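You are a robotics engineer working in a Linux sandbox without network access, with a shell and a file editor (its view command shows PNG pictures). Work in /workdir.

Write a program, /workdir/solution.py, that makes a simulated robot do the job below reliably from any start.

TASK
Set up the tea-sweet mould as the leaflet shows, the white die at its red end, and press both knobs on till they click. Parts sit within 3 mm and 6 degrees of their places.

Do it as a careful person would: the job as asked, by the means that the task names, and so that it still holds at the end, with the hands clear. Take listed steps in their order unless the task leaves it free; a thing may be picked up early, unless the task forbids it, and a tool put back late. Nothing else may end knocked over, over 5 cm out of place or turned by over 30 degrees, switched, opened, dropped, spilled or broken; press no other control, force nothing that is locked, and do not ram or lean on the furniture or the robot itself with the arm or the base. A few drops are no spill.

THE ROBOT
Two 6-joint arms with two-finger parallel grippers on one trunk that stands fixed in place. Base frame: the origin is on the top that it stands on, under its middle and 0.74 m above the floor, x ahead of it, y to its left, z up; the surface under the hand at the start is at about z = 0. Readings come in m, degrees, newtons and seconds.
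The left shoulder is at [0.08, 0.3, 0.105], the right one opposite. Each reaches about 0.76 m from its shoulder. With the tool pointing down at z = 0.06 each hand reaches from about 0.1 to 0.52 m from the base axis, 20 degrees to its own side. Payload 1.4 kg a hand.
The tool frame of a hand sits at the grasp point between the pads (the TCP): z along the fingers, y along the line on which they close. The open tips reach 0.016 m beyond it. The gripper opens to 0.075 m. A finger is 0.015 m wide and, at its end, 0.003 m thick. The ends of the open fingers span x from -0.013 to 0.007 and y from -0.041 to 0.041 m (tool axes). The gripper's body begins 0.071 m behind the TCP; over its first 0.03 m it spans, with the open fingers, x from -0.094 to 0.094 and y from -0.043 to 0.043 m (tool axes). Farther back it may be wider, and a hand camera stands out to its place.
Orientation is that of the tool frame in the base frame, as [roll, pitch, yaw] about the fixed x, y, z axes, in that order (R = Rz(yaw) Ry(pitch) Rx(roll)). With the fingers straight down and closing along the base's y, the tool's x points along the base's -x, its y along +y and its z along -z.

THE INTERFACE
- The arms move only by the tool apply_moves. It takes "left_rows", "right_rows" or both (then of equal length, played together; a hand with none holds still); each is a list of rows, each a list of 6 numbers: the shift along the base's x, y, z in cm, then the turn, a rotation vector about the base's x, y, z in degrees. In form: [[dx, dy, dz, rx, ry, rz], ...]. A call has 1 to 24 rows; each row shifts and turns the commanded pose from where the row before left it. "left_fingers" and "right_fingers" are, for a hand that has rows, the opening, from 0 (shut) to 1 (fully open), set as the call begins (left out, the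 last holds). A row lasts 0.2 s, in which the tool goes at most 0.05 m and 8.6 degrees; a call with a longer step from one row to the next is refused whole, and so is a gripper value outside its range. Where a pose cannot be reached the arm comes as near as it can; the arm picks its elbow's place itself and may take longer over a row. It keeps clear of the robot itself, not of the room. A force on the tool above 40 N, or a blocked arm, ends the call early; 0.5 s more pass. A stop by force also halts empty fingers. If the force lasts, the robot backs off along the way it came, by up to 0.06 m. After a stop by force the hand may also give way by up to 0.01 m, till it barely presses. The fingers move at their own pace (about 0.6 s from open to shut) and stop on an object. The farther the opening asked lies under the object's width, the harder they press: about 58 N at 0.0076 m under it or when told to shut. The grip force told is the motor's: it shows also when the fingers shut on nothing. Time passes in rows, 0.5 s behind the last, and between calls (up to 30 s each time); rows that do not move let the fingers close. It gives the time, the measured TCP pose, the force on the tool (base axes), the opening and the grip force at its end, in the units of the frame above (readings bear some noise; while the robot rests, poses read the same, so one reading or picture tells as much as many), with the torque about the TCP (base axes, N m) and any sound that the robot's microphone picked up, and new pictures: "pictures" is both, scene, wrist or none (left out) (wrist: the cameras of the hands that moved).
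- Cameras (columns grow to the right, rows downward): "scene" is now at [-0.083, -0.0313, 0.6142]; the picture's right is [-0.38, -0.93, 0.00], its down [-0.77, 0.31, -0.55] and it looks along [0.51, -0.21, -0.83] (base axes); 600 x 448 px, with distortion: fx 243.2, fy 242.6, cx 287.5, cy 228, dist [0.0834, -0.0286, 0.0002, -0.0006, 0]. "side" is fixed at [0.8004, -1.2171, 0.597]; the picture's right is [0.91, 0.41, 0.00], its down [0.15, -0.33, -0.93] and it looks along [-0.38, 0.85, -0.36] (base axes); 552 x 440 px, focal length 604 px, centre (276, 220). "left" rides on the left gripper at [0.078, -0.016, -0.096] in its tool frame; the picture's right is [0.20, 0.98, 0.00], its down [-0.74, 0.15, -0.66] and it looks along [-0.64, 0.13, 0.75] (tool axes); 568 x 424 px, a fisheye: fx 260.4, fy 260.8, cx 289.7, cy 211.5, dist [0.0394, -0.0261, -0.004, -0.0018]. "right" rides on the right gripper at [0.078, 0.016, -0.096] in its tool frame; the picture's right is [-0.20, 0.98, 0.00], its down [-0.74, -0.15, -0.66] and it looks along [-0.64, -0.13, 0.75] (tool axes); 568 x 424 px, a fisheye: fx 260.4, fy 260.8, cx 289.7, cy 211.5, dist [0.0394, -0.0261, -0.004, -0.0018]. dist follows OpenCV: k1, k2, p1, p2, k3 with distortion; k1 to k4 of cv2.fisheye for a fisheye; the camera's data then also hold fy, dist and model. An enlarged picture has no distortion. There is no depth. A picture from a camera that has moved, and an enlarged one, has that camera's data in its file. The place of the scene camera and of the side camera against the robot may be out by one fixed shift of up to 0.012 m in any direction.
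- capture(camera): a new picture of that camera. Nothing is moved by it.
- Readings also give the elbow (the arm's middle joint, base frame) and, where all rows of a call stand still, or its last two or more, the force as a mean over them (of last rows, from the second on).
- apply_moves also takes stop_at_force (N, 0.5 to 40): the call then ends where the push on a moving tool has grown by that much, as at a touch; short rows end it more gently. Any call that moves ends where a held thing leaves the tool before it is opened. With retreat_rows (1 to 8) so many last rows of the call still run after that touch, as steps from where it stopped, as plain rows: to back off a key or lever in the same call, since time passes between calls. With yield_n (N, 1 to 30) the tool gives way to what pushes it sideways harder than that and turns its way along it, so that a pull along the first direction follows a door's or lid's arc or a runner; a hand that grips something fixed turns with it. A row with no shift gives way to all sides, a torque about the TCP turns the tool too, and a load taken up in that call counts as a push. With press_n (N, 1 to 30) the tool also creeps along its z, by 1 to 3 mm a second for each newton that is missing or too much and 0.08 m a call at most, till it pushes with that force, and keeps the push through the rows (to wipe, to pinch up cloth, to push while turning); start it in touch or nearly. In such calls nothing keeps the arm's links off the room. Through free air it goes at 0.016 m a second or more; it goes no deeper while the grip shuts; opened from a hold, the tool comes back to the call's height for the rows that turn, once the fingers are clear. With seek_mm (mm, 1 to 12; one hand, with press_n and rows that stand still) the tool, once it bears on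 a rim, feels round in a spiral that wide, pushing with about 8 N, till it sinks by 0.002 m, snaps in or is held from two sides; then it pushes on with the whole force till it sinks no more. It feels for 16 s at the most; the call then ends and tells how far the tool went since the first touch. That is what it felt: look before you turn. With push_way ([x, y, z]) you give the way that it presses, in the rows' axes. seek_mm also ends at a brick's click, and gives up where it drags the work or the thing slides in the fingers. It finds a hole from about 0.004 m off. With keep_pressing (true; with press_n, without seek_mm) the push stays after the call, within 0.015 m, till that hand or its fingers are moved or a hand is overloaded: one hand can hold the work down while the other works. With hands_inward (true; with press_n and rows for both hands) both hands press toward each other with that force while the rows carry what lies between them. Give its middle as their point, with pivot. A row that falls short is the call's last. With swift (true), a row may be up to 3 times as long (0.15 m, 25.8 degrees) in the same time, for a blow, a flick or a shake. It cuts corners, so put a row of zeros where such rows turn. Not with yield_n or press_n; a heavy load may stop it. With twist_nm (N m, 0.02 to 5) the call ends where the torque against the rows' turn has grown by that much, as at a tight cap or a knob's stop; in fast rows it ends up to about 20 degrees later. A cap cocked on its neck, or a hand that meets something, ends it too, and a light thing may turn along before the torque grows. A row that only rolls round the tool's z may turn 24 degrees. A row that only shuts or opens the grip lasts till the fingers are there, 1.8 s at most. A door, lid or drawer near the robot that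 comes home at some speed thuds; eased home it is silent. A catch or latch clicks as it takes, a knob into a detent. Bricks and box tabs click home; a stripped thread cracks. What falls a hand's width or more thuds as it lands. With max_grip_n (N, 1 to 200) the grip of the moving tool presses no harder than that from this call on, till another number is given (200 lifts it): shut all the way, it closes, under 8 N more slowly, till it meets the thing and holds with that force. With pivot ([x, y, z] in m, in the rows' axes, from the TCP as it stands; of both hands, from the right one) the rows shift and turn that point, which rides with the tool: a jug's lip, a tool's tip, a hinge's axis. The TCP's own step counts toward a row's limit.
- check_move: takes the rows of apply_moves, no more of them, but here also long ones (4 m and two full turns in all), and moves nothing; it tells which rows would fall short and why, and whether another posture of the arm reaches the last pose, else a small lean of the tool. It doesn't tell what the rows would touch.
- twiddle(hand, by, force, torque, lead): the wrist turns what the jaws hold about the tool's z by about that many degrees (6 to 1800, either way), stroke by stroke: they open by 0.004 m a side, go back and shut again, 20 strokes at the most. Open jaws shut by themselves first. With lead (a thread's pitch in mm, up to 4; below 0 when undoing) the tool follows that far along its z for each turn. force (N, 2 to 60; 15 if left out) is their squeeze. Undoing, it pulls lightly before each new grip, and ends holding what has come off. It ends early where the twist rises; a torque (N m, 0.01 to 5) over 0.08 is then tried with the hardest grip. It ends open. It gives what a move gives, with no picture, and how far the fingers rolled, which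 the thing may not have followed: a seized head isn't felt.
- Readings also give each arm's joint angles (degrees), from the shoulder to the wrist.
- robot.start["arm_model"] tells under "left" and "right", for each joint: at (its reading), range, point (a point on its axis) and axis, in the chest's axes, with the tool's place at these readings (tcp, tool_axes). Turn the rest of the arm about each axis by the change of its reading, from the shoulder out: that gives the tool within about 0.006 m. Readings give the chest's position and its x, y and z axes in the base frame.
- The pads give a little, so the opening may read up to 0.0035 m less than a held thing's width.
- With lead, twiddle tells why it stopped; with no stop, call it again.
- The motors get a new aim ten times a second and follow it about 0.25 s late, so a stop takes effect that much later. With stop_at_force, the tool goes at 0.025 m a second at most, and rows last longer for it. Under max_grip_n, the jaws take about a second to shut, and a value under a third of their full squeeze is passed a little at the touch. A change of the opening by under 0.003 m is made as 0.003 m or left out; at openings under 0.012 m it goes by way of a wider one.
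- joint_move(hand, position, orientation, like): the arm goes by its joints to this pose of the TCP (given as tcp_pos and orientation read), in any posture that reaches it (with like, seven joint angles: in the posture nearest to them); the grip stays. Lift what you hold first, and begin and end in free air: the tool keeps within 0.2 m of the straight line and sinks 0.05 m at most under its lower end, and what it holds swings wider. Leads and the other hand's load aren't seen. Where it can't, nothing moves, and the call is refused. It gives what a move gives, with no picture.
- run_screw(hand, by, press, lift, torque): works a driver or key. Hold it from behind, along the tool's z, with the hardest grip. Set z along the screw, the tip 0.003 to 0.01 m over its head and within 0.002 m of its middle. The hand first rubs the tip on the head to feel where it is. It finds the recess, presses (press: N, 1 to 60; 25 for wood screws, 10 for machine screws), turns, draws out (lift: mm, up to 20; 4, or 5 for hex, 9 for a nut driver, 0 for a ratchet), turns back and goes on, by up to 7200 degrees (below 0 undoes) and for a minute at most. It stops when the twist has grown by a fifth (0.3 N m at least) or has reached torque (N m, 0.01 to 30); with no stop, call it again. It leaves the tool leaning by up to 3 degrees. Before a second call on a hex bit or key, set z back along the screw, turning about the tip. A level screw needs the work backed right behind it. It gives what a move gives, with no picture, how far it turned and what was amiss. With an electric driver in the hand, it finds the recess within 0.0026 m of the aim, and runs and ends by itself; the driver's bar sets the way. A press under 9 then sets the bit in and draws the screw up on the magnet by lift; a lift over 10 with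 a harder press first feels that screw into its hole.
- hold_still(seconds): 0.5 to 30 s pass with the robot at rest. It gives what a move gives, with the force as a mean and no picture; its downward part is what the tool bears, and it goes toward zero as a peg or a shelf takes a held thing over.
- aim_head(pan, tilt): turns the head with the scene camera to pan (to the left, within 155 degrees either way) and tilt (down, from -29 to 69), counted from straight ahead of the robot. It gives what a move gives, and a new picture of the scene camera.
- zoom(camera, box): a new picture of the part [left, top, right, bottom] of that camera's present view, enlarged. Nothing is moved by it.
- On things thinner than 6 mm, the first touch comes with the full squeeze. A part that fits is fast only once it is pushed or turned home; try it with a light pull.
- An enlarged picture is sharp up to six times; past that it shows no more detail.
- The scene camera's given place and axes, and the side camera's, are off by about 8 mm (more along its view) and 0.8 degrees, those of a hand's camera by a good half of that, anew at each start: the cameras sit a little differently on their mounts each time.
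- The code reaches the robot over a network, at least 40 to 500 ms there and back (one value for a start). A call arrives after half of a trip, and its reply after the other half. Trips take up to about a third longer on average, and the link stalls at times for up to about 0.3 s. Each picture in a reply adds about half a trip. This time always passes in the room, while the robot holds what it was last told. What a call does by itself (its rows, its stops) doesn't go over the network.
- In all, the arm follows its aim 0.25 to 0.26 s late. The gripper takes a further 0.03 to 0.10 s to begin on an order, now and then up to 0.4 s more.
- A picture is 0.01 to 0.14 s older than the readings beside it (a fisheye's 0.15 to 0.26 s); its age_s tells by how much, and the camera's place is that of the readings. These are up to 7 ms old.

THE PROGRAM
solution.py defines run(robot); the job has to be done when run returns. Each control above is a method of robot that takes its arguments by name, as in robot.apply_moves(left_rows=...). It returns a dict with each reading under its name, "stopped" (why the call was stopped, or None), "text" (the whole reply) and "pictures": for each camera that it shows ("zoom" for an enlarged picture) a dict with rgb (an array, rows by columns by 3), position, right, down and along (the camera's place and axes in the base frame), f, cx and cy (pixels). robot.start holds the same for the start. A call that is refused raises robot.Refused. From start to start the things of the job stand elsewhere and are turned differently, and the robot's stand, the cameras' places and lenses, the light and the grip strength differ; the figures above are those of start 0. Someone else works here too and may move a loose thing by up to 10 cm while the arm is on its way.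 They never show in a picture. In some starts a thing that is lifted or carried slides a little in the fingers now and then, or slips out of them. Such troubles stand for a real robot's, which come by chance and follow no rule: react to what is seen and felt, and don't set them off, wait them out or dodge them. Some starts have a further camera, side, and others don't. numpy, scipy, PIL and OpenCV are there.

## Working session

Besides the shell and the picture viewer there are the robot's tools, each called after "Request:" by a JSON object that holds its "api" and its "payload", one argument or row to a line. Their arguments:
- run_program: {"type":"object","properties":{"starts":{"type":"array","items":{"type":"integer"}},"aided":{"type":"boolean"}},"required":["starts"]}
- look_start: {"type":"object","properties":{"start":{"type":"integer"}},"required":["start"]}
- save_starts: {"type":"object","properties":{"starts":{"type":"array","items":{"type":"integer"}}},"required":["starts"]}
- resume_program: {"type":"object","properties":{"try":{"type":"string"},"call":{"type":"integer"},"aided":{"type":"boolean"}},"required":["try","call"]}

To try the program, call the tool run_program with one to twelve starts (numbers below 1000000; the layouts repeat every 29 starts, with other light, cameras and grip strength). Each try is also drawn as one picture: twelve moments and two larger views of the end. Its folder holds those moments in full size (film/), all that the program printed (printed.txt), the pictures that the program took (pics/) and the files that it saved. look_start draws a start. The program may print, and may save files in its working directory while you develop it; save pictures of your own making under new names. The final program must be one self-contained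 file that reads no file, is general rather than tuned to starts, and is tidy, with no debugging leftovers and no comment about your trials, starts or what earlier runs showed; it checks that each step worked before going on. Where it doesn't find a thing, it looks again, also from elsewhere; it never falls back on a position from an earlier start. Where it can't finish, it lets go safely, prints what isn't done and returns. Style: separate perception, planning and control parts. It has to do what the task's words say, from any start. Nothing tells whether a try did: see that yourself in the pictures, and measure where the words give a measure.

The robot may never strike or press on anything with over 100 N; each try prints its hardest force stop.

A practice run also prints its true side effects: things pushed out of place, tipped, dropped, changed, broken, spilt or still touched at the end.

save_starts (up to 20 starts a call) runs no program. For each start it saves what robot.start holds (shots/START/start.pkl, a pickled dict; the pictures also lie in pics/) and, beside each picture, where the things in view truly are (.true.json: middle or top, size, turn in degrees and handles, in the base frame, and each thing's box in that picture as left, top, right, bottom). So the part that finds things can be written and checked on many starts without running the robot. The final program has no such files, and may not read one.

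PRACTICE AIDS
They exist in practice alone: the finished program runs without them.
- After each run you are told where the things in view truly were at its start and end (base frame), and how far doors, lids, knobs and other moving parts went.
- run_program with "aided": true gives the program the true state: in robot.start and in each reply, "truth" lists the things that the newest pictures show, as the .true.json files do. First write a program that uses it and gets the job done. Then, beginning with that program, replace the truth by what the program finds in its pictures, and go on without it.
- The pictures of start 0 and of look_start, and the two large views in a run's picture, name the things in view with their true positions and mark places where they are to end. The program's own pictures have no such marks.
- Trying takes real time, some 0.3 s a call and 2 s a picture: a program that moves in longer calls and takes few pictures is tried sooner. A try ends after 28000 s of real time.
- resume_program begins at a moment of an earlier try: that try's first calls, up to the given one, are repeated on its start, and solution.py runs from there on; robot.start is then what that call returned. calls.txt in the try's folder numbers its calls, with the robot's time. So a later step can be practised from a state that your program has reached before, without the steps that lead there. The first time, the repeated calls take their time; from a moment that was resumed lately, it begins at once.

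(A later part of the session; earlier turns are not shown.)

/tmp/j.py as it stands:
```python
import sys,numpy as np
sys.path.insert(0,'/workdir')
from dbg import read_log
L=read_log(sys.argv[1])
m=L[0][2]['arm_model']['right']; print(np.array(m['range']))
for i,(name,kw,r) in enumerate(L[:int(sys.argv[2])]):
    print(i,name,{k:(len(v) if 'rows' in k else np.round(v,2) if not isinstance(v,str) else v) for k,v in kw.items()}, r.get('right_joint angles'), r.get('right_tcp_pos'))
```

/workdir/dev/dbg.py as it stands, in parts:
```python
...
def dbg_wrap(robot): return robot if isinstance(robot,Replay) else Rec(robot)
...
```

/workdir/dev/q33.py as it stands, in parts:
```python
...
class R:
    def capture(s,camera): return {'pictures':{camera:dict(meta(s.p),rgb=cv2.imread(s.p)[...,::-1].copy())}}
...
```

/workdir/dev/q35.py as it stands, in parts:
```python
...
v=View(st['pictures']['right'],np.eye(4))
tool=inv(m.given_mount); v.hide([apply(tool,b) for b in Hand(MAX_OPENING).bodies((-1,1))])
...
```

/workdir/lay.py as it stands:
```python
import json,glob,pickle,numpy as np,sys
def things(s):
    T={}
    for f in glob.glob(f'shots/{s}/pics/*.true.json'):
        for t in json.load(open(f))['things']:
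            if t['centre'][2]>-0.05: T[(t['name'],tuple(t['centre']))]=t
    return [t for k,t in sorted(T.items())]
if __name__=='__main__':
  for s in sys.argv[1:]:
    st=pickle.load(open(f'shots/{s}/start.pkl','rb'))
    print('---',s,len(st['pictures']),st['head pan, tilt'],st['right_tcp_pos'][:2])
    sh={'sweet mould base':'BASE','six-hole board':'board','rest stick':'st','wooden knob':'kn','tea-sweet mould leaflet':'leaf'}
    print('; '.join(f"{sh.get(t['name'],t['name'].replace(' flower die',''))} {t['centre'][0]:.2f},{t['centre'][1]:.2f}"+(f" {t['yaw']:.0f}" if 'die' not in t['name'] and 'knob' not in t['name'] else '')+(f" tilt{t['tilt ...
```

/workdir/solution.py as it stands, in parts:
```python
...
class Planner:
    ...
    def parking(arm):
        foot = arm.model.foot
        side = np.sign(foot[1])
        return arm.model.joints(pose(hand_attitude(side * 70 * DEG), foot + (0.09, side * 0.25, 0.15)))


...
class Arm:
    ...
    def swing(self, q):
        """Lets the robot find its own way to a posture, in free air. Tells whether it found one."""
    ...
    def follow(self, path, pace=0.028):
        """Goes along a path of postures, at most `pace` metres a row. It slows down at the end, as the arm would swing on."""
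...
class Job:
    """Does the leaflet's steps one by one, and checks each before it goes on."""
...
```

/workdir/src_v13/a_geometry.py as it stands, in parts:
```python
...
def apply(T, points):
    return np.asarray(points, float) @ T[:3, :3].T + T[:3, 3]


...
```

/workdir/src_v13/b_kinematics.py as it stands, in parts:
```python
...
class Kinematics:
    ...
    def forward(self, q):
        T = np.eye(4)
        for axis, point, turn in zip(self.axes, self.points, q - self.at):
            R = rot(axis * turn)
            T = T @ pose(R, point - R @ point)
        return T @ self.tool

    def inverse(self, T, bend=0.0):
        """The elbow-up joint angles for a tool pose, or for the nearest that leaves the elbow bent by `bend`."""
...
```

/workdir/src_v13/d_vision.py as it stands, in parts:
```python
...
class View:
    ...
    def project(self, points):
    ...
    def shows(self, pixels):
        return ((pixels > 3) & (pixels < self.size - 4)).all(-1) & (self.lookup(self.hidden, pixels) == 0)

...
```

View /workdir/v/m.png

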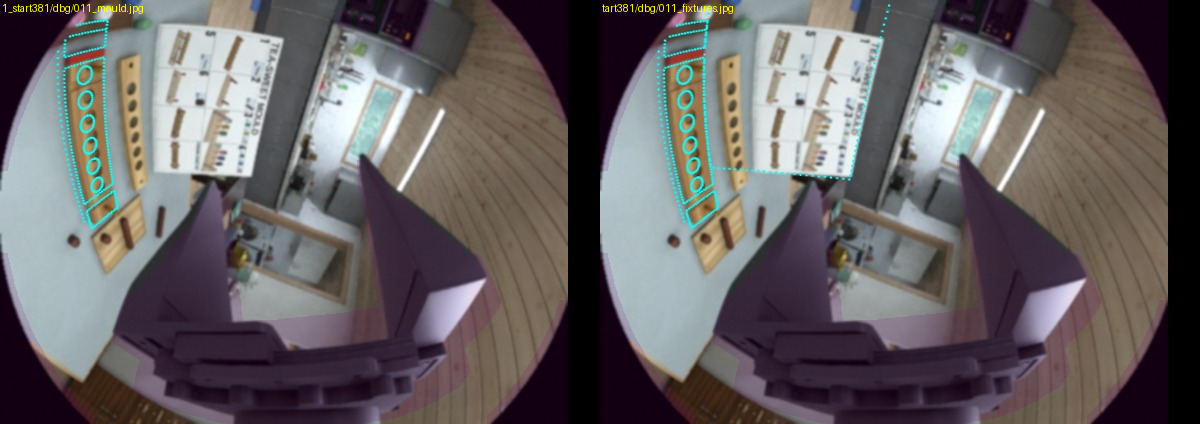

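```bash
cd /workdir; echo $PYTHONPATH; sed -i "s#sys.path.insert(0,'/workdir')#sys.path.insert(0,'/workdir/dev')#" /tmp/j.py; python /tmp/j.py 051_start390 24;  python /tmp/j.py 051_start381 16 | tail -16; cat dev/q35.py
```

```text
[[-148.  173.]
 [ -88.  118.]
 [   0.    0.]
 [   2.  175.]
 [ -88.   88.]
 [   2.  178.]
 [-118.  118.]]
0 start {} [0.4, 26.2, 0.0, 73.6, 82.2, 89.7, 1.1] [0.3958, -0.2957, 0.1205]
1 joint_move {'hand': 'right', 'position': array([ 0.15, -0.55,  0.15]), 'orientation': array([-180.  ,    0.09,  110.  ]), 'like': array([-70.17,   8.32,   0.  ,  89.87,  81.73,  90.  ,  -0.17])} [-70.0, 9.1, 0.0, 89.4, 80.9, 90.4, 0.3] [0.152, -0.5554, 0.1481]
2 joint_move {'hand': 'left', 'position': array([0.15, 0.55, 0.15]), 'orientation': array([ 180.  ,    0.09, -110.  ]), 'like': array([-70.18,   8.32,   0.  ,  89.86,  81.73,  90.  ,  -0.18])} [-70.0, 9.1, 0.0, 89.4, 81.1, 90.4, 0.2] [0.1515, -0.5545, 0.1483]
3 aim_head {'pan': -15, 'tilt': 58} [-70.0, 9.1, 0.0, 89.5, 81.1, 90.4, 0.2] [0.1514, -0.5544, 0.1483]
4 capture {'camera': 'scene'} None None
5 aim_head {'pan': -30, 'tilt': 52} [-70.1, 9.0, 0.0, 89.5, 81.1, 90.4, 0.2] [0.1513, -0.5543, 0.1482]
6 capture {'camera': 'scene'} None None
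7 aim_head {'pan': 0, 'tilt': 52} [-70.1, 9.0, 0.0, 89.5, 81.1, 90.4, 0.2] [0.1513, -0.5542, 0.1482]
8 capture {'camera': 'scene'} None None
9 apply_moves {'right_rows': 24} [12.7, -44.0, 0.0, 75.5, 79.0, 59.8, 59.9] [0.1238, -0.166, 0.4452]
10 apply_moves {'right_rows': 4} [15.7, -44.9, 0.0, 75.1, 80.1, 61.7, 60.1] [0.1134, -0.1681, 0.4434]
11 capture {'camera': 'right'} None None
12 apply_moves {'right_rows': 24} [134.1, -35.5, 0.0, 76.7, -25.5, 92.2, 115.4] [0.0153, -0.3018, 0.7818]
13 apply_moves {'right_rows': 24} [169.0, -32.8, 0.0, 77.1, -51.4, 87.1, 116.9] [0.0936, -0.355, 0.7781]
14 apply_moves {'right_rows': 22} [171.9, -32.8, 0.0, 77.3, -52.4, 87.2, 117.2] [0.0995, -0.3533, 0.7769]
15 capture {'camera': 'right'} None None
16 apply_moves {'right_rows': 24} [171.7, -32.2, 0.0, 77.1, -52.7, 87.1, 118.2] [0.095, -0.3528, 0.7775]
17 apply_moves {'right_rows': 24} [171.7, -32.1, 0.0, 77.1, -53.0, 86.5, 118.4] [0.0959, -0.3543, 0.7767]
18 apply_moves {'right_rows': 7} [171.7, -32.1, 0.0, 77.1, -53.0, 86.5, 118.4] [0.0959, -0.3543, 0.7767]
19 capture {'camera': 'right'} None None
20 apply_moves {'right_rows': 24} [171.5, -32.1, 0.0, 76.9, -52.7, 86.3, 118.0] [0.0959, -0.3552, 0.7771]
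21 apply_moves {'right_rows': 24} [172.3, -33.2, 0.0, 77.4, -53.0, 86.3, 116.9] [0.1056, -0.3564, 0.775]
22 apply_moves {'right_rows': 18} [174.0, -31.3, 0.0, 82.3, -63.2, 81.3, 111.6] [0.0827, -0.3683, 0.7549]
23 joint_move {'hand': 'right', 'position': array([ 0.15, -0.55,  0.15]), 'orientation': array([-180.  ,    0.09,  110.  ]), 'like': array([-70.17,   8.32,   0.  ,  89.87,  81.73,  90.  ,  -0.17])} [-69.9, 7.5, 0.0, 89.7, 81.2, 89.7, 0.4] [0.1535, -0.5515, 0.1541]
0 start {} [0.4, 26.1, 0.0, 73.5, 82.6, 89.7, 0.7] [0.3944, -0.2961, 0.1215]
1 joint_move {'hand': 'right', 'position': array([ 0.15, -0.55,  0.15]), 'orientation': array([-180.  ,    0.09,  110.  ]), 'like': array([-70.18,   8.32,   0.  ,  89.87,  81.73,  90.  ,  -0.17])} [-70.1, 9.1, 0.0, 89.2, 81.1, 90.1, 0.1] [0.1519, -0.5553, 0.1488]
2 joint_move {'hand': 'left', 'position': array([0.15, 0.55, 0.15]), 'orientation': array([ 180.  ,    0.09, -110.  ]), 'like': array([-70.18,   8.33,   0.  ,  89.86,  81.72,  90.  ,  -0.18])} [-70.1, 9.1, 0.0, 89.3, 81.1, 90.1, 0.1] [0.1518, -0.5552, 0.1488]
3 aim_head {'pan': -15, 'tilt': 58} [-70.1, 9.1, 0.0, 89.3, 81.1, 90.1, 0.1] [0.1518, -0.5551, 0.1488]
4 capture {'camera': 'scene'} None None
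5 aim_head {'pan': -30, 'tilt': 52} [-70.1, 9.1, 0.0, 89.3, 81.1, 90.1, 0.1] [0.1517, -0.555, 0.1488]
6 capture {'camera': 'scene'} None None
7 aim_head {'pan': 0, 'tilt': 52} [-70.1, 9.1, 0.0, 89.3, 81.1, 90.1, 0.1] [0.1517, -0.555, 0.1487]
8 capture {'camera': 'scene'} None None
9 apply_moves {'right_rows': 24} [13.2, -43.8, 0.0, 75.2, 79.0, 60.0, 59.8] [0.1236, -0.166, 0.4462]
10 apply_moves {'right_rows': 4} [13.8, -44.5, 0.0, 74.6, 80.1, 59.7, 59.7] [0.1138, -0.1665, 0.4462]
11 capture {'camera': 'right'} None None
12 apply_moves {'right_rows': 24} [97.7, -57.0, 0.0, 78.5, -30.0, 77.1, 111.1] [0.0125, -0.5249, 0.721]
13 apply_moves {'right_rows': 24} [115.0, -59.6, 0.0, 79.3, -49.0, 79.3, 117.7] [0.1292, -0.6118, 0.6806]
14 apply_moves {'right_rows': 24} [120.8, -58.6, 0.0, 102.9, -85.5, 85.4, 117.1] [0.1419, -0.5398, 0.6249]
15 capture {'camera': 'right'} None None
"""Postures from which a hand's camera sees most of the table."""
exec(open('/workdir/dev/env.py').read())
from lay import things
st=pickle.load(open('shots/390/start.pkl','rb')); m=ArmModel(st,'right'); K=m.kinematics
v=View(st['pictures']['right'],np.eye(4))
tool=inv(m.given_mount); v.hide([apply(tool,b) for b in Hand(MAX_OPENING).bodies((-1,1))])
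v.hidden=cv2.dilate(np.pad(v.hidden[1:-1,1:-1],1,constant_values=1),np.ones((21,21)))
pts=[];leaf=[];mould=[]
for s in range(29):
    for t in things(s):
        if any(k in t['name'] for k in('flower die','rest stick','wooden knob','six-hole')): pts.append(t['centre'])
        T=flat_pose(*t['centre'][:2],0,np.radians(t['yaw']))
        if 'leaflet' in t['name']:
            if T[0,1]<0: T=T@flat_pose(0,0,0,np.pi)
            leaf.append(apply(T@flat_pose(0,-.09),LEAFLET.edges(np.array([0,-1,.5]))[0][::6]))
        if 'mould base' in t['name']: mould.append(apply(T,line((-190,0,28),(190,0,28),12)[0]))
pts=np.array(pts); leaf=np.array(leaf); mould=np.array(mould)
grid=np.stack(np.meshgrid(np.arange(.05,.85,.04),np.arange(-.7,.4,.04),0.),-1).reshape(-1,3)
def links(q):
    T=np.eye(4); P=[]
    for axis,point,turn in zip(K.axes,K.points,q-K.at):
        P.append(apply(T,point)); R=rot(axis*turn); T=T@pose(R,point-R@point)
    return np.vstack([np.linspace(K.foot,P[1],3),np.linspace(P[1],P[2],6),np.linspace(P[2],P[3],6)])
res=[]
for q0,q1,q2,q3,q4,q5 in itertools.product(range(-45,80,15),(-45,-30,-15),(60,75,90,105),(65,80),(60,75,90,105,120),(-90,-60,-30,0,30,60,90)):
    q=np.radians([q0,q1,q2,q3,q4,q5]); C=m.camera(q)
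    if C[2,3]<.33 or m.tool(q)[0,3]>.33 or m.tool(q)[2,3]<.3: continue
    Ci=inv(C); L=links(q)-C[:3,3]; d=np.linalg.norm(L,axis=1); cosr=np.cos(np.arcsin(np.minimum(.05/d,1)))
    def f(p):
        r=unit(p-C[:3,3]); return v.shows(v.project(apply(Ci,p)))&((r@(L/d[:,None]).T)<cosr).all(-1)
    res.append((np.degrees(q),C[2,3],f(pts),f(grid),f(mould).mean(1),f(leaf).mean(1),m.tool(q)[:3,3]))
print(len(res))
sc=[(r[4]>.9).mean()+np.minimum(r[5]/.9,1).mean()+.5*r[2].mean() for r in res]
for i in np.argsort(sc)[::-1][:8]: r=res[i]; print(r[0],round(r[1],2),r[2].mean().round(2),r[3].mean().round(2),r[4].min(),r[4].mean().round(2),r[5].min(),r[5].mean().round(2),r[6])
G=np.array([np.r_[r[2],r[3]] for r in res])
for i in np.argsort(sc)[::-1][:3]:
    cov=G[i].copy(); print('first',res[i][0])
    for k in range(3):
        j=(G|cov).sum(1).argmax(); cov|=G[j]; r=res[j]; print('   ',r[0],round(r[1],2),cov[:len(pts)].mean().round(3),cov[len(pts):].mean().round(3),r[4].mean().round(2),r[5].mean().round(2),r[6])
pickle.dump(res,open('/tmp/perch.pkl','wb'))
# pans of one posture
from collections import defaultdict
D=defaultdict(dict)
for i,r in enumerate(res): D[tuple(r[0][1:].round())][round(r[0][0])]=i
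out=[]
for k,d in D.items():
    for c in itertools.combinations(d,3):
        I=[d[a] for a in c]; cov=G[I].any(0); out.append((cov[:len(pts)].mean()+cov[len(pts):].mean()+.5*max(sc[i] for i in I),k,c,cov[:len(pts)].mean(),cov[len(pts):].mean(),[round(sc[i],2) for i in I]))
for o in sorted(out,key=lambda o:-o[0])[:8]: print([np.round(x,2) for x in o])
```

```bash
cd /workdir; python - <<'E'
s=open('dev/q35.py').read()
s=s.replace("itertools.product(range(-45,80,15),(-45,-30,-15),(60,75,90,105),(65,80),(60,75,90,105,120),(-90,-60,-30,0,30,60,90))","itertools.product(range(-45,80,15),(-30,-15,0),(45,60,75,90),(50,65,78),(60,75,90,105,120),(-60,-30,0,30,60))")
s=s.replace("    if C[2,3]<.33 or m.tool(q)[0,3]>.33 or m.tool(q)[2,3]<.3: continue","    w=apply(K.forward(q),K.wrist_in_tool)-K.foot\n    if C[2,3]<.36 or m.tool(q)[2,3]<.34 or w[:2]@(np.cos(q[0]),np.sin(q[0]))<.11 or abs(K.inverse(K.forward(q))-q).max()>1e-3: continue")
s=s.replace("return v.shows(v.project(apply(Ci,p)))&","return (r@C[:3,2]>np.cos(np.radians(56)))&v.shows(v.project(apply(Ci,p)))&")
open('dev/q35.py','w').write(s)
E
time python dev/q35.py; sed -n 1,80p src/d_vision.py
```

```text
2601
[ 15. -30.  90.  65.  60.  60.] 0.42 0.5 0.4 0.6666666666666666 0.97 0.65 0.77 [ 0.24 -0.13  0.37]
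[ 30. -30.  90.  65.  75.  60.] 0.4 0.45 0.42 0.5833333333333334 0.98 0.7 0.79 [ 0.23 -0.11  0.36]
[ 45. -30.  90.  65.  90.  60.] 0.39 0.42 0.47 0.4166666666666667 0.95 0.75 0.81 [ 0.21 -0.09  0.35]
[ 45. -30.  90.  65.  75.  60.] 0.4 0.66 0.43 0.5 0.92 0.45 0.66 [ 0.17 -0.07  0.36]
[30.  0. 60. 78. 75. 60.] 0.43 0.41 0.41 0.0 0.94 0.6 0.68 [ 0.31 -0.06  0.36]
[ 15. -15.  60.  78.  60.  60.] 0.49 0.45 0.41 0.0 0.88 0.75 0.81 [ 0.26 -0.13  0.45]
[15.  0. 60. 78. 60. 60.] 0.45 0.44 0.4 0.0 0.93 0.4 0.63 [ 0.34 -0.11  0.38]
[ 15. -15.  75.  78.  60.  60.] 0.44 0.63 0.46 0.6666666666666666 0.94 0.35 0.55 [ 0.27 -0.12  0.37]
first [ 15. -30.  90.  65.  60.  60.]
    [-30. -30.  90.  78.  60.  60.] 0.42 0.702 0.689 0.56 0.41 [ 0.28 -0.29  0.34]
    [ 45. -30.  90.  78.  60.  60.] 0.42 0.981 0.888 0.52 0.24 [ 0.11 -0.09  0.34]
    [-45. -30.  90.  65.  75.  60.] 0.4 1.0 0.973 0.0 0.0 [ 0.29 -0.41  0.36]
first [ 30. -30.  90.  65.  75.  60.]
    [ 30. -30.  90.  78.  60.  60.] 0.42 0.84 0.634 0.86 0.42 [ 0.16 -0.11  0.34]
    [-15. -15.  75.  78.  75.  60.] 0.42 0.984 0.866 0.34 0.37 [ 0.34 -0.29  0.35]
    [-45. -30.  90.  65.  75.  60.] 0.4 0.991 0.921 0.0 0.0 [ 0.29 -0.41  0.36]
first [ 45. -30.  90.  65.  90.  60.]
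    [ 30. -30.  90.  78.  60.  60.] 0.42 0.875 0.698 0.86 0.42 [ 0.16 -0.11  0.34]
    [-30. -30.  90.  65.  75.  60.] 0.4 0.978 0.886 0.03 0.19 [ 0.31 -0.35  0.36]
    [ 75. -15.  75.  78.  75.  60.] 0.42 0.991 0.943 0.81 0.11 [ 0.05 -0.02  0.35]
[2.83, array([-30.,  90.,  65.,  75.,  60.]), array([-15,  30,  60]), 0.98, 0.82, array([0.55, 2.06, 0.97])]
[2.82, array([-30.,  90.,  65.,  60.,  60.]), array([-30,  15,  45]), 0.98, 0.81, array([0.53, 2.07, 0.68])]
[2.82, array([-30.,  90.,  65.,  90.,  60.]), array([ 0, 45, 75]), 0.98, 0.82, array([0.57, 2.05, 1.04])]
[2.81, array([-30.,  90.,  65.,  75.,  60.]), array([-30,  30,  60]), 0.96, 0.82, array([0.37, 2.06, 0.97])]
[2.81, array([-30.,  90.,  65.,  90.,  60.]), array([-15,  45,  75]), 0.97, 0.82, array([0.38, 2.05, 1.04])]
[2.81, array([-30.,  90.,  65.,  60.,  60.]), array([-45,  15,  45]), 0.96, 0.81, array([0.36, 2.07, 0.68])]
[2.77, array([-30.,  90.,  65.,  90.,  60.]), array([15, 45, 75]), 0.98, 0.77, array([0.91, 2.05, 1.04])]
[2.76, array([-30.,  90.,  78.,  60.,  60.]), array([-45,   0,  45]), 0.99, 0.92, array([0.43, 1.71, 0.55])]

# =====================================================================================================
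# Perception: pictures, colours and edges
# =====================================================================================================

# The shades of each colour against the table's: log(red / green), log(blue / green), their spread, and the
# range of log brightness. The further shades are those of shadow, sheen and mirrored wood.
COLOURS = {
    "white": [(0.06, -0.02, 0.03, -0.5, 0.8), (0.14, -0.08, 0.035, -0.8, -0.1)],
    "black": [(0.06, 0.04, 0.06, -4.0, -0.65), (0.2, -0.08, 0.06, -4.0, -1.4), (0.33, -0.25, 0.08, -4.0, -1.75)],
    "blue": [(-0.30, 0.46, 0.16, -1.8, 0.2)],
    "green": [(-0.28, -0.26, 0.11, -1.4, 0.3)],
    "pink": [(0.40, 0.09, 0.08, -0.6, 0.5), (0.5, 0.02, 0.06, -1.0, -0.3)],
    "yellow": [(0.20, -0.95, 0.15, -1.2, 0.4)],
    "rosewood": [(0.56, -0.19, 0.09, -2.5, -0.8), (0.7, -0.42, 0.09, -2.6, -1.5), (0.42, -0.08, 0.05, -1.4, -0.7),
                 (0.31, -0.03, 0.04, -1.0, -0.5), (0.22, 0.0, 0.035, -0.7, -0.1)],
    "table": [(0.0, 0.0, 0.028, -0.7, 0.3)],
    "tray wood": [(0.35, -0.30, 0.05, -1.6, -0.55), (0.26, -0.2, 0.04, -1.1, -0.4)],
    "mould wood": [(0.34, -0.44, 0.06, -1.3, 0.3)],
    "light wood": [(0.22, -0.37, 0.06, -1.1, 0.4)],
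    "red": [(1.1, -0.05, 0.25, -0.9, 0.2)],
}
PART_COLOURS = (*DIE_ORDER, "rosewood")


class View:
    """One picture, with the camera's pose T in the base frame."""

    def __init__(self, picture, T=None):
        self.T = camera_pose(picture) if T is None else T
        self.focal = np.array([picture["f"], picture.get("fy", picture["f"])])
        self.centre = np.array([picture["cx"], picture["cy"]]) - 0.5
        self.model, self.dist = picture.get("model"), picture.get("dist")
        self.image = cv2.GaussianBlur(picture["rgb"].astype(np.float32), (0, 0), 0.7) + 4
        self.size = np.array(self.image.shape[1::-1])
        self.blind = cv2.dilate((self.image.max(2) < 14).astype(np.uint8), np.ones((15, 15))) * (self.model == "fisheye")
        self.hidden = self.blind.copy()
        self.table = None
        self._odds, self._shares = None, {}

    @property
    def eye(self):
        return self.T[:3, 3]

    def project(self, points):
        x, y, z = np.moveaxis(apply(inv(self.T), points), -1, 0)
        k = self.dist
        if self.model == "fisheye":
            r = np.hypot(x, y) + 1e-12
            angle = np.arctan2(r, z)
            scale = angle * np.polyval([*k[::-1], 1], np.minimum(angle, 1.3) ** 2) / r
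        else:
            scale = 1 / np.maximum(z, 2e-3)
            if self.model == "radial":
                scale *= np.polyval([k[1], k[0], 1], np.minimum((x * x + y * y) * scale ** 2, 2.0))
        return np.stack([x * scale, y * scale], -1) * self.focal + self.centre

    def rays(self, pixels):
        flat = (np.asarray(pixels, float) - self.centre) / self.focal
        seen = np.linalg.norm(flat, axis=-1, keepdims=True) + 1e-12
        true, k = seen, self.dist
        for _ in range(6 if self.model else 0):
            terms = [*k[::-1], 1] if self.model == "fisheye" else [k[1], k[0], 1]
            true = seen / np.polyval(terms, np.minimum(true, 1.3) ** 2)
        angle = true if self.model == "fisheye" else np.arctan(true)
        return np.concatenate([flat / seen * np.sin(angle), np.cos(angle)], -1) @ self.T[:3, :3].T

    def on_plane(self, pixels, z):
        rays = self.rays(pixels)
        return self.eye + rays * ((z - self.eye[2]) / np.minimum(rays[..., 2:], -1e-3))

    def lookup(self, image, pixels):
        x, y = np.moveaxis(np.clip(np.rint(pixels), 0, self.size - 1).astype(int), -1, 0)
        return image[y, x]

    def shows(self, pixels):
        return ((pixels > 3) & (pixels < self.size - 4)).all(-1) & (self.lookup(self.hidden, pixels) == 0)

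    def hide(self, bodies):
        """Marks what these convex bodies cover, instead of what was marked before."""
real	0m7.723s
user	0m7.483s
sys	0m0.139s
```

```bash
cd /workdir; cat build.py; cat dev/env.py; sed -n 1,40p src/h_job.py; sed -n 80,135p src/h_job.py; sed -n 455,498p src/h_job.py; grep -n "def park" -A22 src/h_job.py
```

```text
import sys,glob
final=len(sys.argv)>1 and sys.argv[1]=='final'
src='\n\n'.join(open(f).read().strip('\n')+'\n' for f in sorted(glob.glob('/workdir/src/*.py')))
src=''.join(l.replace(' #FINAL','') for l in src.splitlines(True) if ('#DBG' if final else '#FINAL') not in l)
if not final: src="import sys; sys.path.insert(0,'/workdir/dev')\nfrom dbg import *\n"+src
open('/workdir/solution.py','w').write(src); compile(src,'solution.py','exec'); print(len(src.splitlines()),'lines')
import sys,glob,pickle,time
sys.path.insert(0,'/workdir'); sys.path.insert(0,'/workdir/dev')
from dbg import *
STATE["out"]="/workdir/v/dbg"
for _f in sorted(glob.glob('/workdir/src/*.py')): exec(compile(''.join(l if '#FINAL' not in l else '\n' for l in open(_f)),_f,'exec'))
from mont import mont
np.set_printoptions(linewidth=200,suppress=True,precision=2)
S6=np.array([1e3]*3+[180/np.pi]*3)
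def load(run):
    L=pickle.load(open(f'/workdir/runs/{run}/log.pkl','rb')); out=[]; last=None
    for n,k,r in L:
        if 'right_tcp_pos' in r: last=r
        for c,P in r.get('pictures',{}).items(): out.append((k.get('camera',c),c=='zoom',P,last,n))
    return L,out
def overlay(v,items,sc=1.5,crop=None):
    im=np.clip(v.image-4,0,255); im=np.where((v.hidden>0)[...,None],im*.75+[30,0,30],im).astype(np.uint8); im=cv2.resize(im,None,fx=sc,fy=sc,interpolation=cv2.INTER_CUBIC)
    for shape,T in items:
        for q in project_edges(v,T,shape)[1]: cv2.circle(im,tuple((((q+.5)*sc-.5)*8).round().astype(int).tolist()),6,(0,255,255),-1,cv2.LINE_AA,3)
    if crop is not None: im=im[int(crop[1]*sc):int(crop[3]*sc),int(crop[0]*sc):int(crop[2]*sc)]
    return im
PAL={"table":(90,130,130),"white":(255,255,255),"black":(0,0,0),"blue":(0,0,255),"green":(0,220,0),"pink":(255,130,220),"yellow":(255,255,0),"rosewood":(130,0,40),"tray wood":(90,60,20),"mould wood":(230,120,30),"light wood":(230,200,130),"red":(255,0,0)}
def classes(v): return sum(v.share(c)[...,None]*np.array(PAL[c]) for c in COLOURS).astype(np.uint8)
# =====================================================================================================
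# Control: the job
# =====================================================================================================

class Job:
    """Does the leaflet's steps one by one, and checks each before it goes on."""

    HOVER = 0.065
    PRESSES = (18, 26, 33)      # N
    STROKE = 3.5                # N
    PECKS = np.array([(0, 0), (-2.5, 0), (2.5, 0), (0, 2.5), (0, -2.5), (0, 0), (-5, 0), (5, 0), (-3, 3), (-3, -3)]) * MM
    SLIDES = np.array([1.4, 1.6, 1.8, 2.0]) * MM
    HEAD_AIMS = ((-15, 58), (-30, 52), (0, 52))

    def __init__(self, robot):
        self.robot = robot
        self.steps = leaflet_steps()
        self.world = World(self.steps)
        self.arms = [Arm(robot, "right"), Arm(robot, "left")]
        self.eyes = Eyes(robot, self.world)
        self.planner = Planner(self.world, self.arms)
        self.active = None      # the arm that is out over the table

    # ----- getting about -----

    def travel(self, arm, q):
        if self.active not in (None, arm):
            self.park()
        self.active = arm
        arm.bias *= 0.7
        arm.follow(self.planner.route(arm, q))

    def park(self):
        if self.active:
            self.travel(self.active, self.planner.parking(self.active))
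            self.active.realign()
            self.active = None

    # ----- getting to know the table -----


    def calibrate(self, arm, mould_spread):
        guess, moulds, fingers = self.world.mould, [], []
        for q in self.planner.viewpoints(arm):
            self.travel(arm, q)
            self.eyes.sight_mould(arm, moulds, fingers)
            if moulds:
                self.world.move_mould(calibrate(arm.model, moulds, fingers, guess, mould_spread))
            if len(moulds) == 6:
                break
        dbg("calibrated", [], [], len(moulds), len(fingers), np.degrees(arm.model.offsets), untwist(arm.model.mount_error) * S6, self.world.mould[:2, 3] * 1000, yaw_of(self.world.mould) / DEG) #DBG
        if len(moulds) < 3:
            raise Mishap(f"the {arm.hand} hand's camera does not find the mould")

    def find(self, step):
        """A loose part for this step. If none is known, the hands' cameras search the table."""
        def known():
            return [part for part in self.world.loose(step.kind) if part.T is not None]

        if not known():
            for arm, q in self.planner.lookouts(self.eyes.hiding_places(step.kind)):
                self.travel(arm, q)
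                self.eyes.look_around(arm)
                if known():
                    break
            else:
                self.eyes.decoys.clear()
                raise Mishap(f"no {step.kind.name} is to be found")
        return min(known(), key=lambda part: gap(part.T, self.world.mould @ step.seat))

    # ----- taking a part -----

    def look_at(self, arm, part):
        if not self.eyes.look_at(arm, part):
            raise Mishap(f"the {part.kind.name} is not where it was")

    def draw_near(self, stick, step):
        """Draws a stick that no hand can take nearer under a fingertip."""
        clutter = self.eyes.clutter_around(stick, list(self.overviews()))
        stroke = self.planner.drawing(stick, step, clutter, self.eyes.spots)
        if stroke is None:
            return
        arm, seen = stroke.arm, stick.T
        dbg("draw", [], [], stroke.cost, np.degrees(arm.model.joints(stroke.touch)), stroke.way[-1] * 1000, stick.T[:3, 3] * 1000) #DBG
        with self.planner.trying(stroke.touch):
            self.travel(arm, arm.model.nearest_joints(shifted(stroke.touch, UP * 0.04)))
            arm.grip(MAX_OPENING)
            self.look_at(arm, stick)
            shift = (stick.T - seen)[:3, 3] * (1, 1, 0)
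            if np.linalg.norm(shift) > 20 * MM or abs(stick.T[:3, 0] @ seen[:3, 0]) < np.cos(12 * DEG):
                raise Mishap("the stick is not where it was")
            touch, stick.T = shifted(stroke.touch, shift), shifted(seen, shift + stroke.way[-1])
            arm.settle(shifted(touch, UP * 8 * MM), 3 * MM)
            arm.stroke(touch, stroke.tip, stroke.way, self.STROKE)
            arm.plumb(arm.tool, 0.05, 4 * MM, 2, (0.7, 0.7))

        if arm and arm.load:
            kind = arm.load.part.kind
            arm.plumb(arm.tool, self.world.floor_at(arm.held[:3, 3]) + kind.depth(arm.held) - arm.held[2, 3], 3 * MM)
            self.let_go(arm, kind)
            self.park()

    def recover(self):
        if self.eyes.ready:
            self.clear_hands()
            self.eyes.survey(self.overviews())

    def persist(self, task, tries=8):
        """Tries a task until it works, with a fresh look at the table after each mishap."""
        for attempt in range(tries):
            try:
                if attempt:
                    self.recover()
                task()
                return True
            except Exception as mishap:
                print("Trouble:", mishap)
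                dbg_trace(mishap) #DBG
        return False

    def run(self):
        left = list(self.steps)
        if dbg_resume(self, left) or self.persist(self.prepare): #DBG
        if self.persist(self.prepare): #FINAL
            while left and self.persist(lambda: self.do(left[0])):
                if left.pop(0).kind is BOARD:
                    for stick in self.world.seated(STICK):
                        self.persist(lambda: self.recentre(stick), 3)
                dbg_checkpoint(self, left) #DBG
                if dbg_enough(left): #DBG
                    break #DBG
        self.persist(self.clear_hands, 4)
        self.persist(self.give_up_load, 2)
        dbg_final(self.robot) #DBG
        print("Not done: " + ", ".join(step.title for step in left) if left else "The mould is set up.")


def run(robot):
    robot = dbg_wrap(robot) #DBG
    Job(robot).run()
33:    def park(self):
34-        if self.active:
35-            self.travel(self.active, self.planner.parking(self.active))
36-            self.active.realign()
37-            self.active = None
38-
39-    # ----- getting to know the table -----
40-
41-    def overviews(self):
42-        """Takes pictures that together show the table: one from the head, or several from a hand that is held high."""
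43-        self.park()
44-        arm = self.active = self.eyes.scout
45-        if arm is None:
46-            yield self.eyes.overview()
47-            return
48-        for q in PERCHES:
49-            arm.follow([q])
50-            yield self.eyes.overview()
51-        arm.follow([self.planner.parking(arm)])
52-        self.active = None
53-
54-    def find_fixtures(self):
55-        """Looks for the mould and its leaflet from the head, and failing that from the right hand."""
```

```bash
cd /workdir; sed -n 80,281p src/d_vision.py
```

```text
        """Marks what these convex bodies cover, instead of what was marked before."""
        covered = np.zeros_like(self.blind)
        for vertices in bodies:
            if ((vertices - self.eye) @ self.T[:3, 2]).max() > 0.02:
                polygon = self.project(outline(vertices, self.eye, 60)[0])
                cv2.fillPoly(covered, [np.clip(polygon, -2e4, 2e4).round().astype(np.int32)], 1)
        self.hidden = self.blind | cv2.dilate(covered, np.ones((2 * int(self.focal[0] / 200) + 3,) * 2))

    @cached_property
    def tints(self):
        red, green, blue = np.moveaxis(cv2.GaussianBlur(self.image, (0, 0), 0.6), -1, 0)
        return np.log(np.dstack([red / green, blue / green, (red + green + blue) / 3]))

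    def balance(self, known=None):
        """Takes the table's colour as the reference for all others; `known` is from this camera's last picture."""
        grid = np.stack(np.meshgrid(np.arange(0.1, 0.55, 0.005), np.arange(-0.6, 0.35, 0.005), 0.0), -1).reshape(-1, 3)
        pixels = self.project(grid)
        tints = self.lookup(self.tints, pixels[self.shows(pixels)])
        self.table = np.array([-0.07, -0.01, 5.0]) if known is None else known
        for width in (0.2, 0.08, 0.04) if known is None else (0.04,):
            near = (np.linalg.norm(tints[:, :2] - self.table[:2], axis=1) < width) & (tints[:, 2] > self.table[2] - 0.8)
            if near.sum() > 150:
                self.table = np.r_[np.median(tints[near, :2], axis=0), np.percentile(tints[near, 2], 65)]
        return self.table

    def has_table_hue(self, pixels):
        """Whether these pixels may show the table, however deep in shadow."""
        return np.linalg.norm((self.lookup(self.tints, pixels) - self.table)[:, :2], axis=1) < 0.1

    def share(self, colour):
        """For each pixel, from 0 to 1, how surely it has this colour."""
        if self._odds is None:
            a, b, light = np.moveaxis(self.tints - self.table.astype(np.float32), -1, 0)

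            def odds(a0, b0, spread, darkest, lightest):
                miss = ((a - a0) ** 2 + (b - b0) ** 2) / spread ** 2 + ((light - np.clip(light, darkest, lightest)) / 0.1) ** 2
                return np.square(np.square(6 / (6 + miss)))

            self._odds = {name: np.max([odds(*shade) for shade in shades], axis=0) for name, shades in COLOURS.items()}
        if colour not in self._shares:
            rivals = sum(odds * (0.3 if name in PART_COLOURS and colour in PART_COLOURS else 1)
                         for name, odds in self._odds.items() if name != colour)
            self._shares[colour] = self._odds[colour] / (self._odds[colour] + rivals + 0.002)
        return self._shares[colour]


def project_edges(view, T, shape):
    """The shape's edge points that the view shows: base-frame points, pixels and outward normals in the picture."""
    points, tangents = shape.edges(apply(inv(T), view.eye))
    points = apply(T, points)
    pixels = view.project(points)
    along = unit(view.project(points + tangents @ T[:3, :3].T * 1e-4) - pixels)
    shown = view.shows(pixels)
    return points[shown], pixels[shown], np.c_[along[:, 1], -along[:, 0]][shown]


def find_edges(view, pixels, normals, reach, colour):
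    """How far along each normal the picture's edge lies, and how clear it is. With a colour, that has to end there."""
    steps = np.arange(-np.ceil(reach) - 3, np.ceil(reach) + 3.1, 0.5)

    def profile(image):
        lines = [(pixels + side * normals[:, ::-1] * (1, -1))[:, None] + steps[:, None] * normals[:, None]
                 for side in (-1.2, 0, 1.2)]
        return sum(cv2.remap(image, at.astype(np.float32), None, cv2.INTER_LINEAR, borderMode=cv2.BORDER_REPLICATE)
                   for at in lines) / 3

    values = profile(view.image)
    slope = np.linalg.norm(values[:, 2:] - values[:, :-2], axis=2)
    before, here, after = slope[:, 4:-6], slope[:, 5:-5], slope[:, 6:-4]
    clear = np.minimum(here / (values[:, 6:-6].mean(2) + 30) / 0.1, 1) * ((here >= before) & (here > after))
    if colour:
        share = profile(view.share(colour))
        inner, outer = share[:, :-12] + share[:, 2:-10], share[:, 12:] + share[:, 10:-2]
        clear = clear * np.clip((inner - outer) * 0.7 + 0.3, 0.15, 1)
    best = (clear * (1 + 0.002 * here) * np.exp(-0.5 * (steps[6:-6] / reach) ** 2)).argmax(1)
    a, b, c, clear = (column[np.arange(len(best)), best] for column in (before, here, after, clear))
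    return steps[6:-6][best] + 0.25 * np.clip((a - c) / (a - 2 * b + c - 1e-6), -2, 2), clear


@dataclass
class Fit:
    T: np.ndarray
    information: np.ndarray     # about a shift and a turn of the shape's origin, in base axes
    matched: int                # edge points that lie on an edge of the picture
    shown: int
    quality: float              # up to 1; it counts clear edges for more than faint ones

    def good(self, least, share):
        return self.matched >= max(least, share * self.shown)


def fit_pose(shape, views, start, spread, prior=None, axes=None, reaches=(7, 5, 3, 2, 1.2, 0.8, 0.8)):
    """Moves a shape until its edges lie on the pictures' edges.

    `spread` tells how far it may be from `prior`: three shifts and three turns, along and about the
    frame `axes` (base axes at the shape's origin, if left out). `reaches` are search ranges in mm.
    """
    T, prior = start, start if prior is None else prior
    axes = pose(p=prior[:3, 3]) if axes is None else axes
    stiffness = np.diag(np.asarray(spread, float) ** -2)
    for reach in reaches:
        rows, misses, weights, scales = [np.zeros((0, 6))], [[]], [[]], [[]]
        for view in views:
            points, pixels, normals = project_edges(view, T, shape)
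            if len(points) == 0:
                continue
            nudged = [view.project(points + step) for step in np.eye(3) * 1e-5]
            slopes = np.stack([((moved - pixels) * normals).sum(1) for moved in nudged], 1) / 1e-5
            span = np.clip(reach * MM * np.median(np.linalg.norm(slopes, axis=1)), 2, 30)
            miss, clear = find_edges(view, pixels, normals, span, shape.colour if shape.solid_colour and reach >= 2 else None)
            rows.append(np.c_[slopes, np.cross(points - axes[:3, 3], slopes)] @ np.kron(np.eye(2), axes[:3, :3]))
            misses.append(miss), weights.append(clear * (clear > 0.08)), scales.append(np.full(len(miss), span / 3.5))
        J, miss, weight, scale = np.vstack(rows), *map(np.concatenate, (misses, weights, scales))
        offset, step = untwist(inv(axes) @ T @ inv(prior) @ axes), np.zeros(6)
        for widen in (3, 2, 1, 1, 1):
            w = weight / (1 + ((miss - J @ step) / (scale * widen)) ** 2) / np.maximum(scale * 2, 0.8) ** 2
            step = np.linalg.solve(J.T * w @ J + stiffness, J.T * w @ miss - stiffness @ offset)
        T = axes @ twist(step) @ inv(axes) @ T
    to_base = np.kron(np.eye(2), axes[:3, :3])
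    to_base[:3, 3:] = np.cross(axes[:3, :3].T, T[:3, 3] - axes[:3, 3]).T
    J = J @ np.linalg.inv(to_base)
    matched = (abs(miss - J @ to_base @ step) < 1.6 * scale) & (weight > 0.15)
    return Fit(T, J.T * w @ J, int(matched.sum()), len(miss), np.sqrt(weight[matched]).sum() / (len(miss) + 15))


def turned_guesses(shape, view, T, span, count=4):
    """The likeliest poses of a shape if the camera looks up to `span` degrees off its given direction."""
    points, _, normals = project_edges(view, T, shape)
    if len(points) < 20:
        return [T]
    light = np.log(view.image + 30)
    across, down = cv2.Sobel(light, -1, 1, 0) / 8, cv2.Sobel(light, -1, 0, 1) / 8
    slopes = [np.linalg.norm(across * np.cos(a) + down * np.sin(a), axis=2) for a in np.arange(8) * np.pi / 8]
    evidence = np.dstack([cv2.GaussianBlur(np.minimum(slope, 0.06), (0, 0), view.focal[0] / 130) for slope in slopes])
    evidence = (evidence - 0.7 * evidence.mean(2, keepdims=True)) * (view.hidden == 0)[..., None]
    bins = np.rint(np.arctan2(normals[:, 1], normals[:, 0]) / np.pi * 8).astype(int) % 8
    pans, rolls = np.arange(-span, span + 0.1, 0.7), np.arange(-span, span + 0.1, 1.5)
    turns = np.radians(list(itertools.product(pans, pans, rolls)))
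    moves = [view.T @ pose(rot(turn)) @ inv(view.T) for turn in turns]
    scores = np.array([view.lookup(evidence, view.project(apply(move, points)))[np.arange(len(bins)), bins].mean()
                       for move in moves])
    guesses = []
    for _ in range(count):
        best = scores.argmax()
        guesses.append(moves[best] @ T)
        scores[np.linalg.norm(turns - turns[best], axis=1) < 3 * DEG] = -1
    return guesses


def colour_match(kind, view, T, shifts=np.zeros((1, 3))):
    """For the part at each shift of T, up to 1: how well its colour fills its outline and ends there."""
    share = view.share(kind.colour)
    means = []
    for probes, least in zip(kind.probes(apply(inv(T), view.eye)), (0.75, 0.6)):
        pixels = view.project(apply(T, probes) + shifts[:, None])
        shown = view.shows(pixels)
        means.append((view.lookup(share, pixels) * shown).sum(1) / np.maximum(shown.sum(1), least * len(probes)))
    return means[0] * (1 - means[1]) ** 1.5


def relief(view, face):
    """How much fine detail the middle of a face with this pose shows, or None if it is not well in view."""
    steps = np.arange(-12, 12.1, 0.4) * MM
    grid = np.stack(np.meshgrid(steps, steps, 0.0), -1)[:, :, 0]
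    pixels, middle = view.project(apply(face, grid)), np.linalg.norm(grid, axis=2) < 7 * MM
    if unit(apply(inv(face), view.eye))[2] < 0.35 or view.shows(pixels[middle]).mean() < 0.9:
        return None
    light = np.log(view.lookup(cv2.GaussianBlur(view.image.mean(2), (0, 0), 1.0), pixels) + 60)
    return np.percentile(abs(cv2.GaussianBlur(light, (0, 0), 0.8) - cv2.GaussianBlur(light, (0, 0), 2))[middle], 85)


def search(kind, view, allowed, floor=TRAY_FLOOR / 2, rests=(np.eye(3),)):
    """Poses in which the part may rest in this picture, with their scores. `allowed` picks the places to try."""
    mask = ((view.share(kind.colour) > 0.5) & (view.hidden == 0)).astype(np.uint8)
    _, labels, stats, _ = cv2.connectedComponentsWithStats(cv2.morphologyEx(mask, cv2.MORPH_OPEN, np.ones((2, 2))))
    size = np.ptp(kind.solid.vertices, axis=0)
    pitch, yaw_step = (3 * MM, 15 * DEG) if kind.round else (4 * MM, 6 * DEG) if kind is STICK else (10 * MM, 4 * DEG)
    found = []
    for label in np.flatnonzero(stats[1:, 4] > 25) + 1:
        pixels = np.argwhere(labels == label)[:, ::-1]
        for rest in rests:
            height = floor + kind.depth(rest)
            if kind is LEAFLET:
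                spots = view.on_plane(pixels, 0.02) * (1, 1, 0)
            else:
                spots = view.on_plane(pixels, height)
            spots = np.unique(np.round(spots[allowed(spots), :2] / pitch), axis=0) * pitch
            if len(spots) * pitch ** 2 < 0.3 * size[0] * size[1]:
                continue
            spots = spots[::len(spots) // 1500 + 1]
            middle = spots.mean(0)
            shifts = np.c_[spots - middle, np.zeros(len(spots))]
            spin = 1e-9 if kind.round and upright(rest) else 2 * np.pi if kind is LEAFLET else np.pi
            poses = [flat_pose(*middle, height, yaw) @ pose(rest) for yaw in np.arange(0, spin, yaw_step)]
            scores = np.array([colour_match(kind, view, T, shifts) for T in poses])
            for _ in range(2):
                turn, spot = np.unravel_index(scores.argmax(), scores.shape)
                if scores[turn, spot] > 0.25:
                    found.append((scores[turn, spot], shifted(poses[turn], shifts[spot])))
                scores[:, np.linalg.norm(shifts - shifts[spot], axis=1) < size[1] * 1.3] = 0
    return sorted(found, key=lambda hit: -hit[0])
```

```bash
cd /workdir; : > dev/stop.txt; : > dev/drop.txt; python build.py; cat >> solution.py <<'E'


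def run(robot):
    job = Job(dbg_wrap(robot)); arm = job.arms[0]; shots = []
    for a in job.arms:
        a.swing(job.planner.parking(a))
    for q in [(-70, -30, 90, 65, 75, 60), (-45, -30, 90, 65, 75, 60), (-15, -30, 90, 65, 75, 60), (30, -30, 90, 65, 75, 60), (45, -30, 90, 78, 60, 60), (30, -15, 75, 60, 90, 0)]:
        arm.follow([np.radians(q)])
        print(q, np.degrees(arm.q).round(1))
        if q[0] > -70:
            shots.append((q, arm.reply, robot.capture(camera="right")["pictures"]["right"]))
    pickle.dump((robot.start, shots), open("perch.pkl", "wb"))
    arm.follow([np.radians((-70, -30, 90, 65, 75, 60)), job.planner.parking(arm)])
    print(np.degrees(arm.q).round(1))
E
```

```text
2573 lines
```

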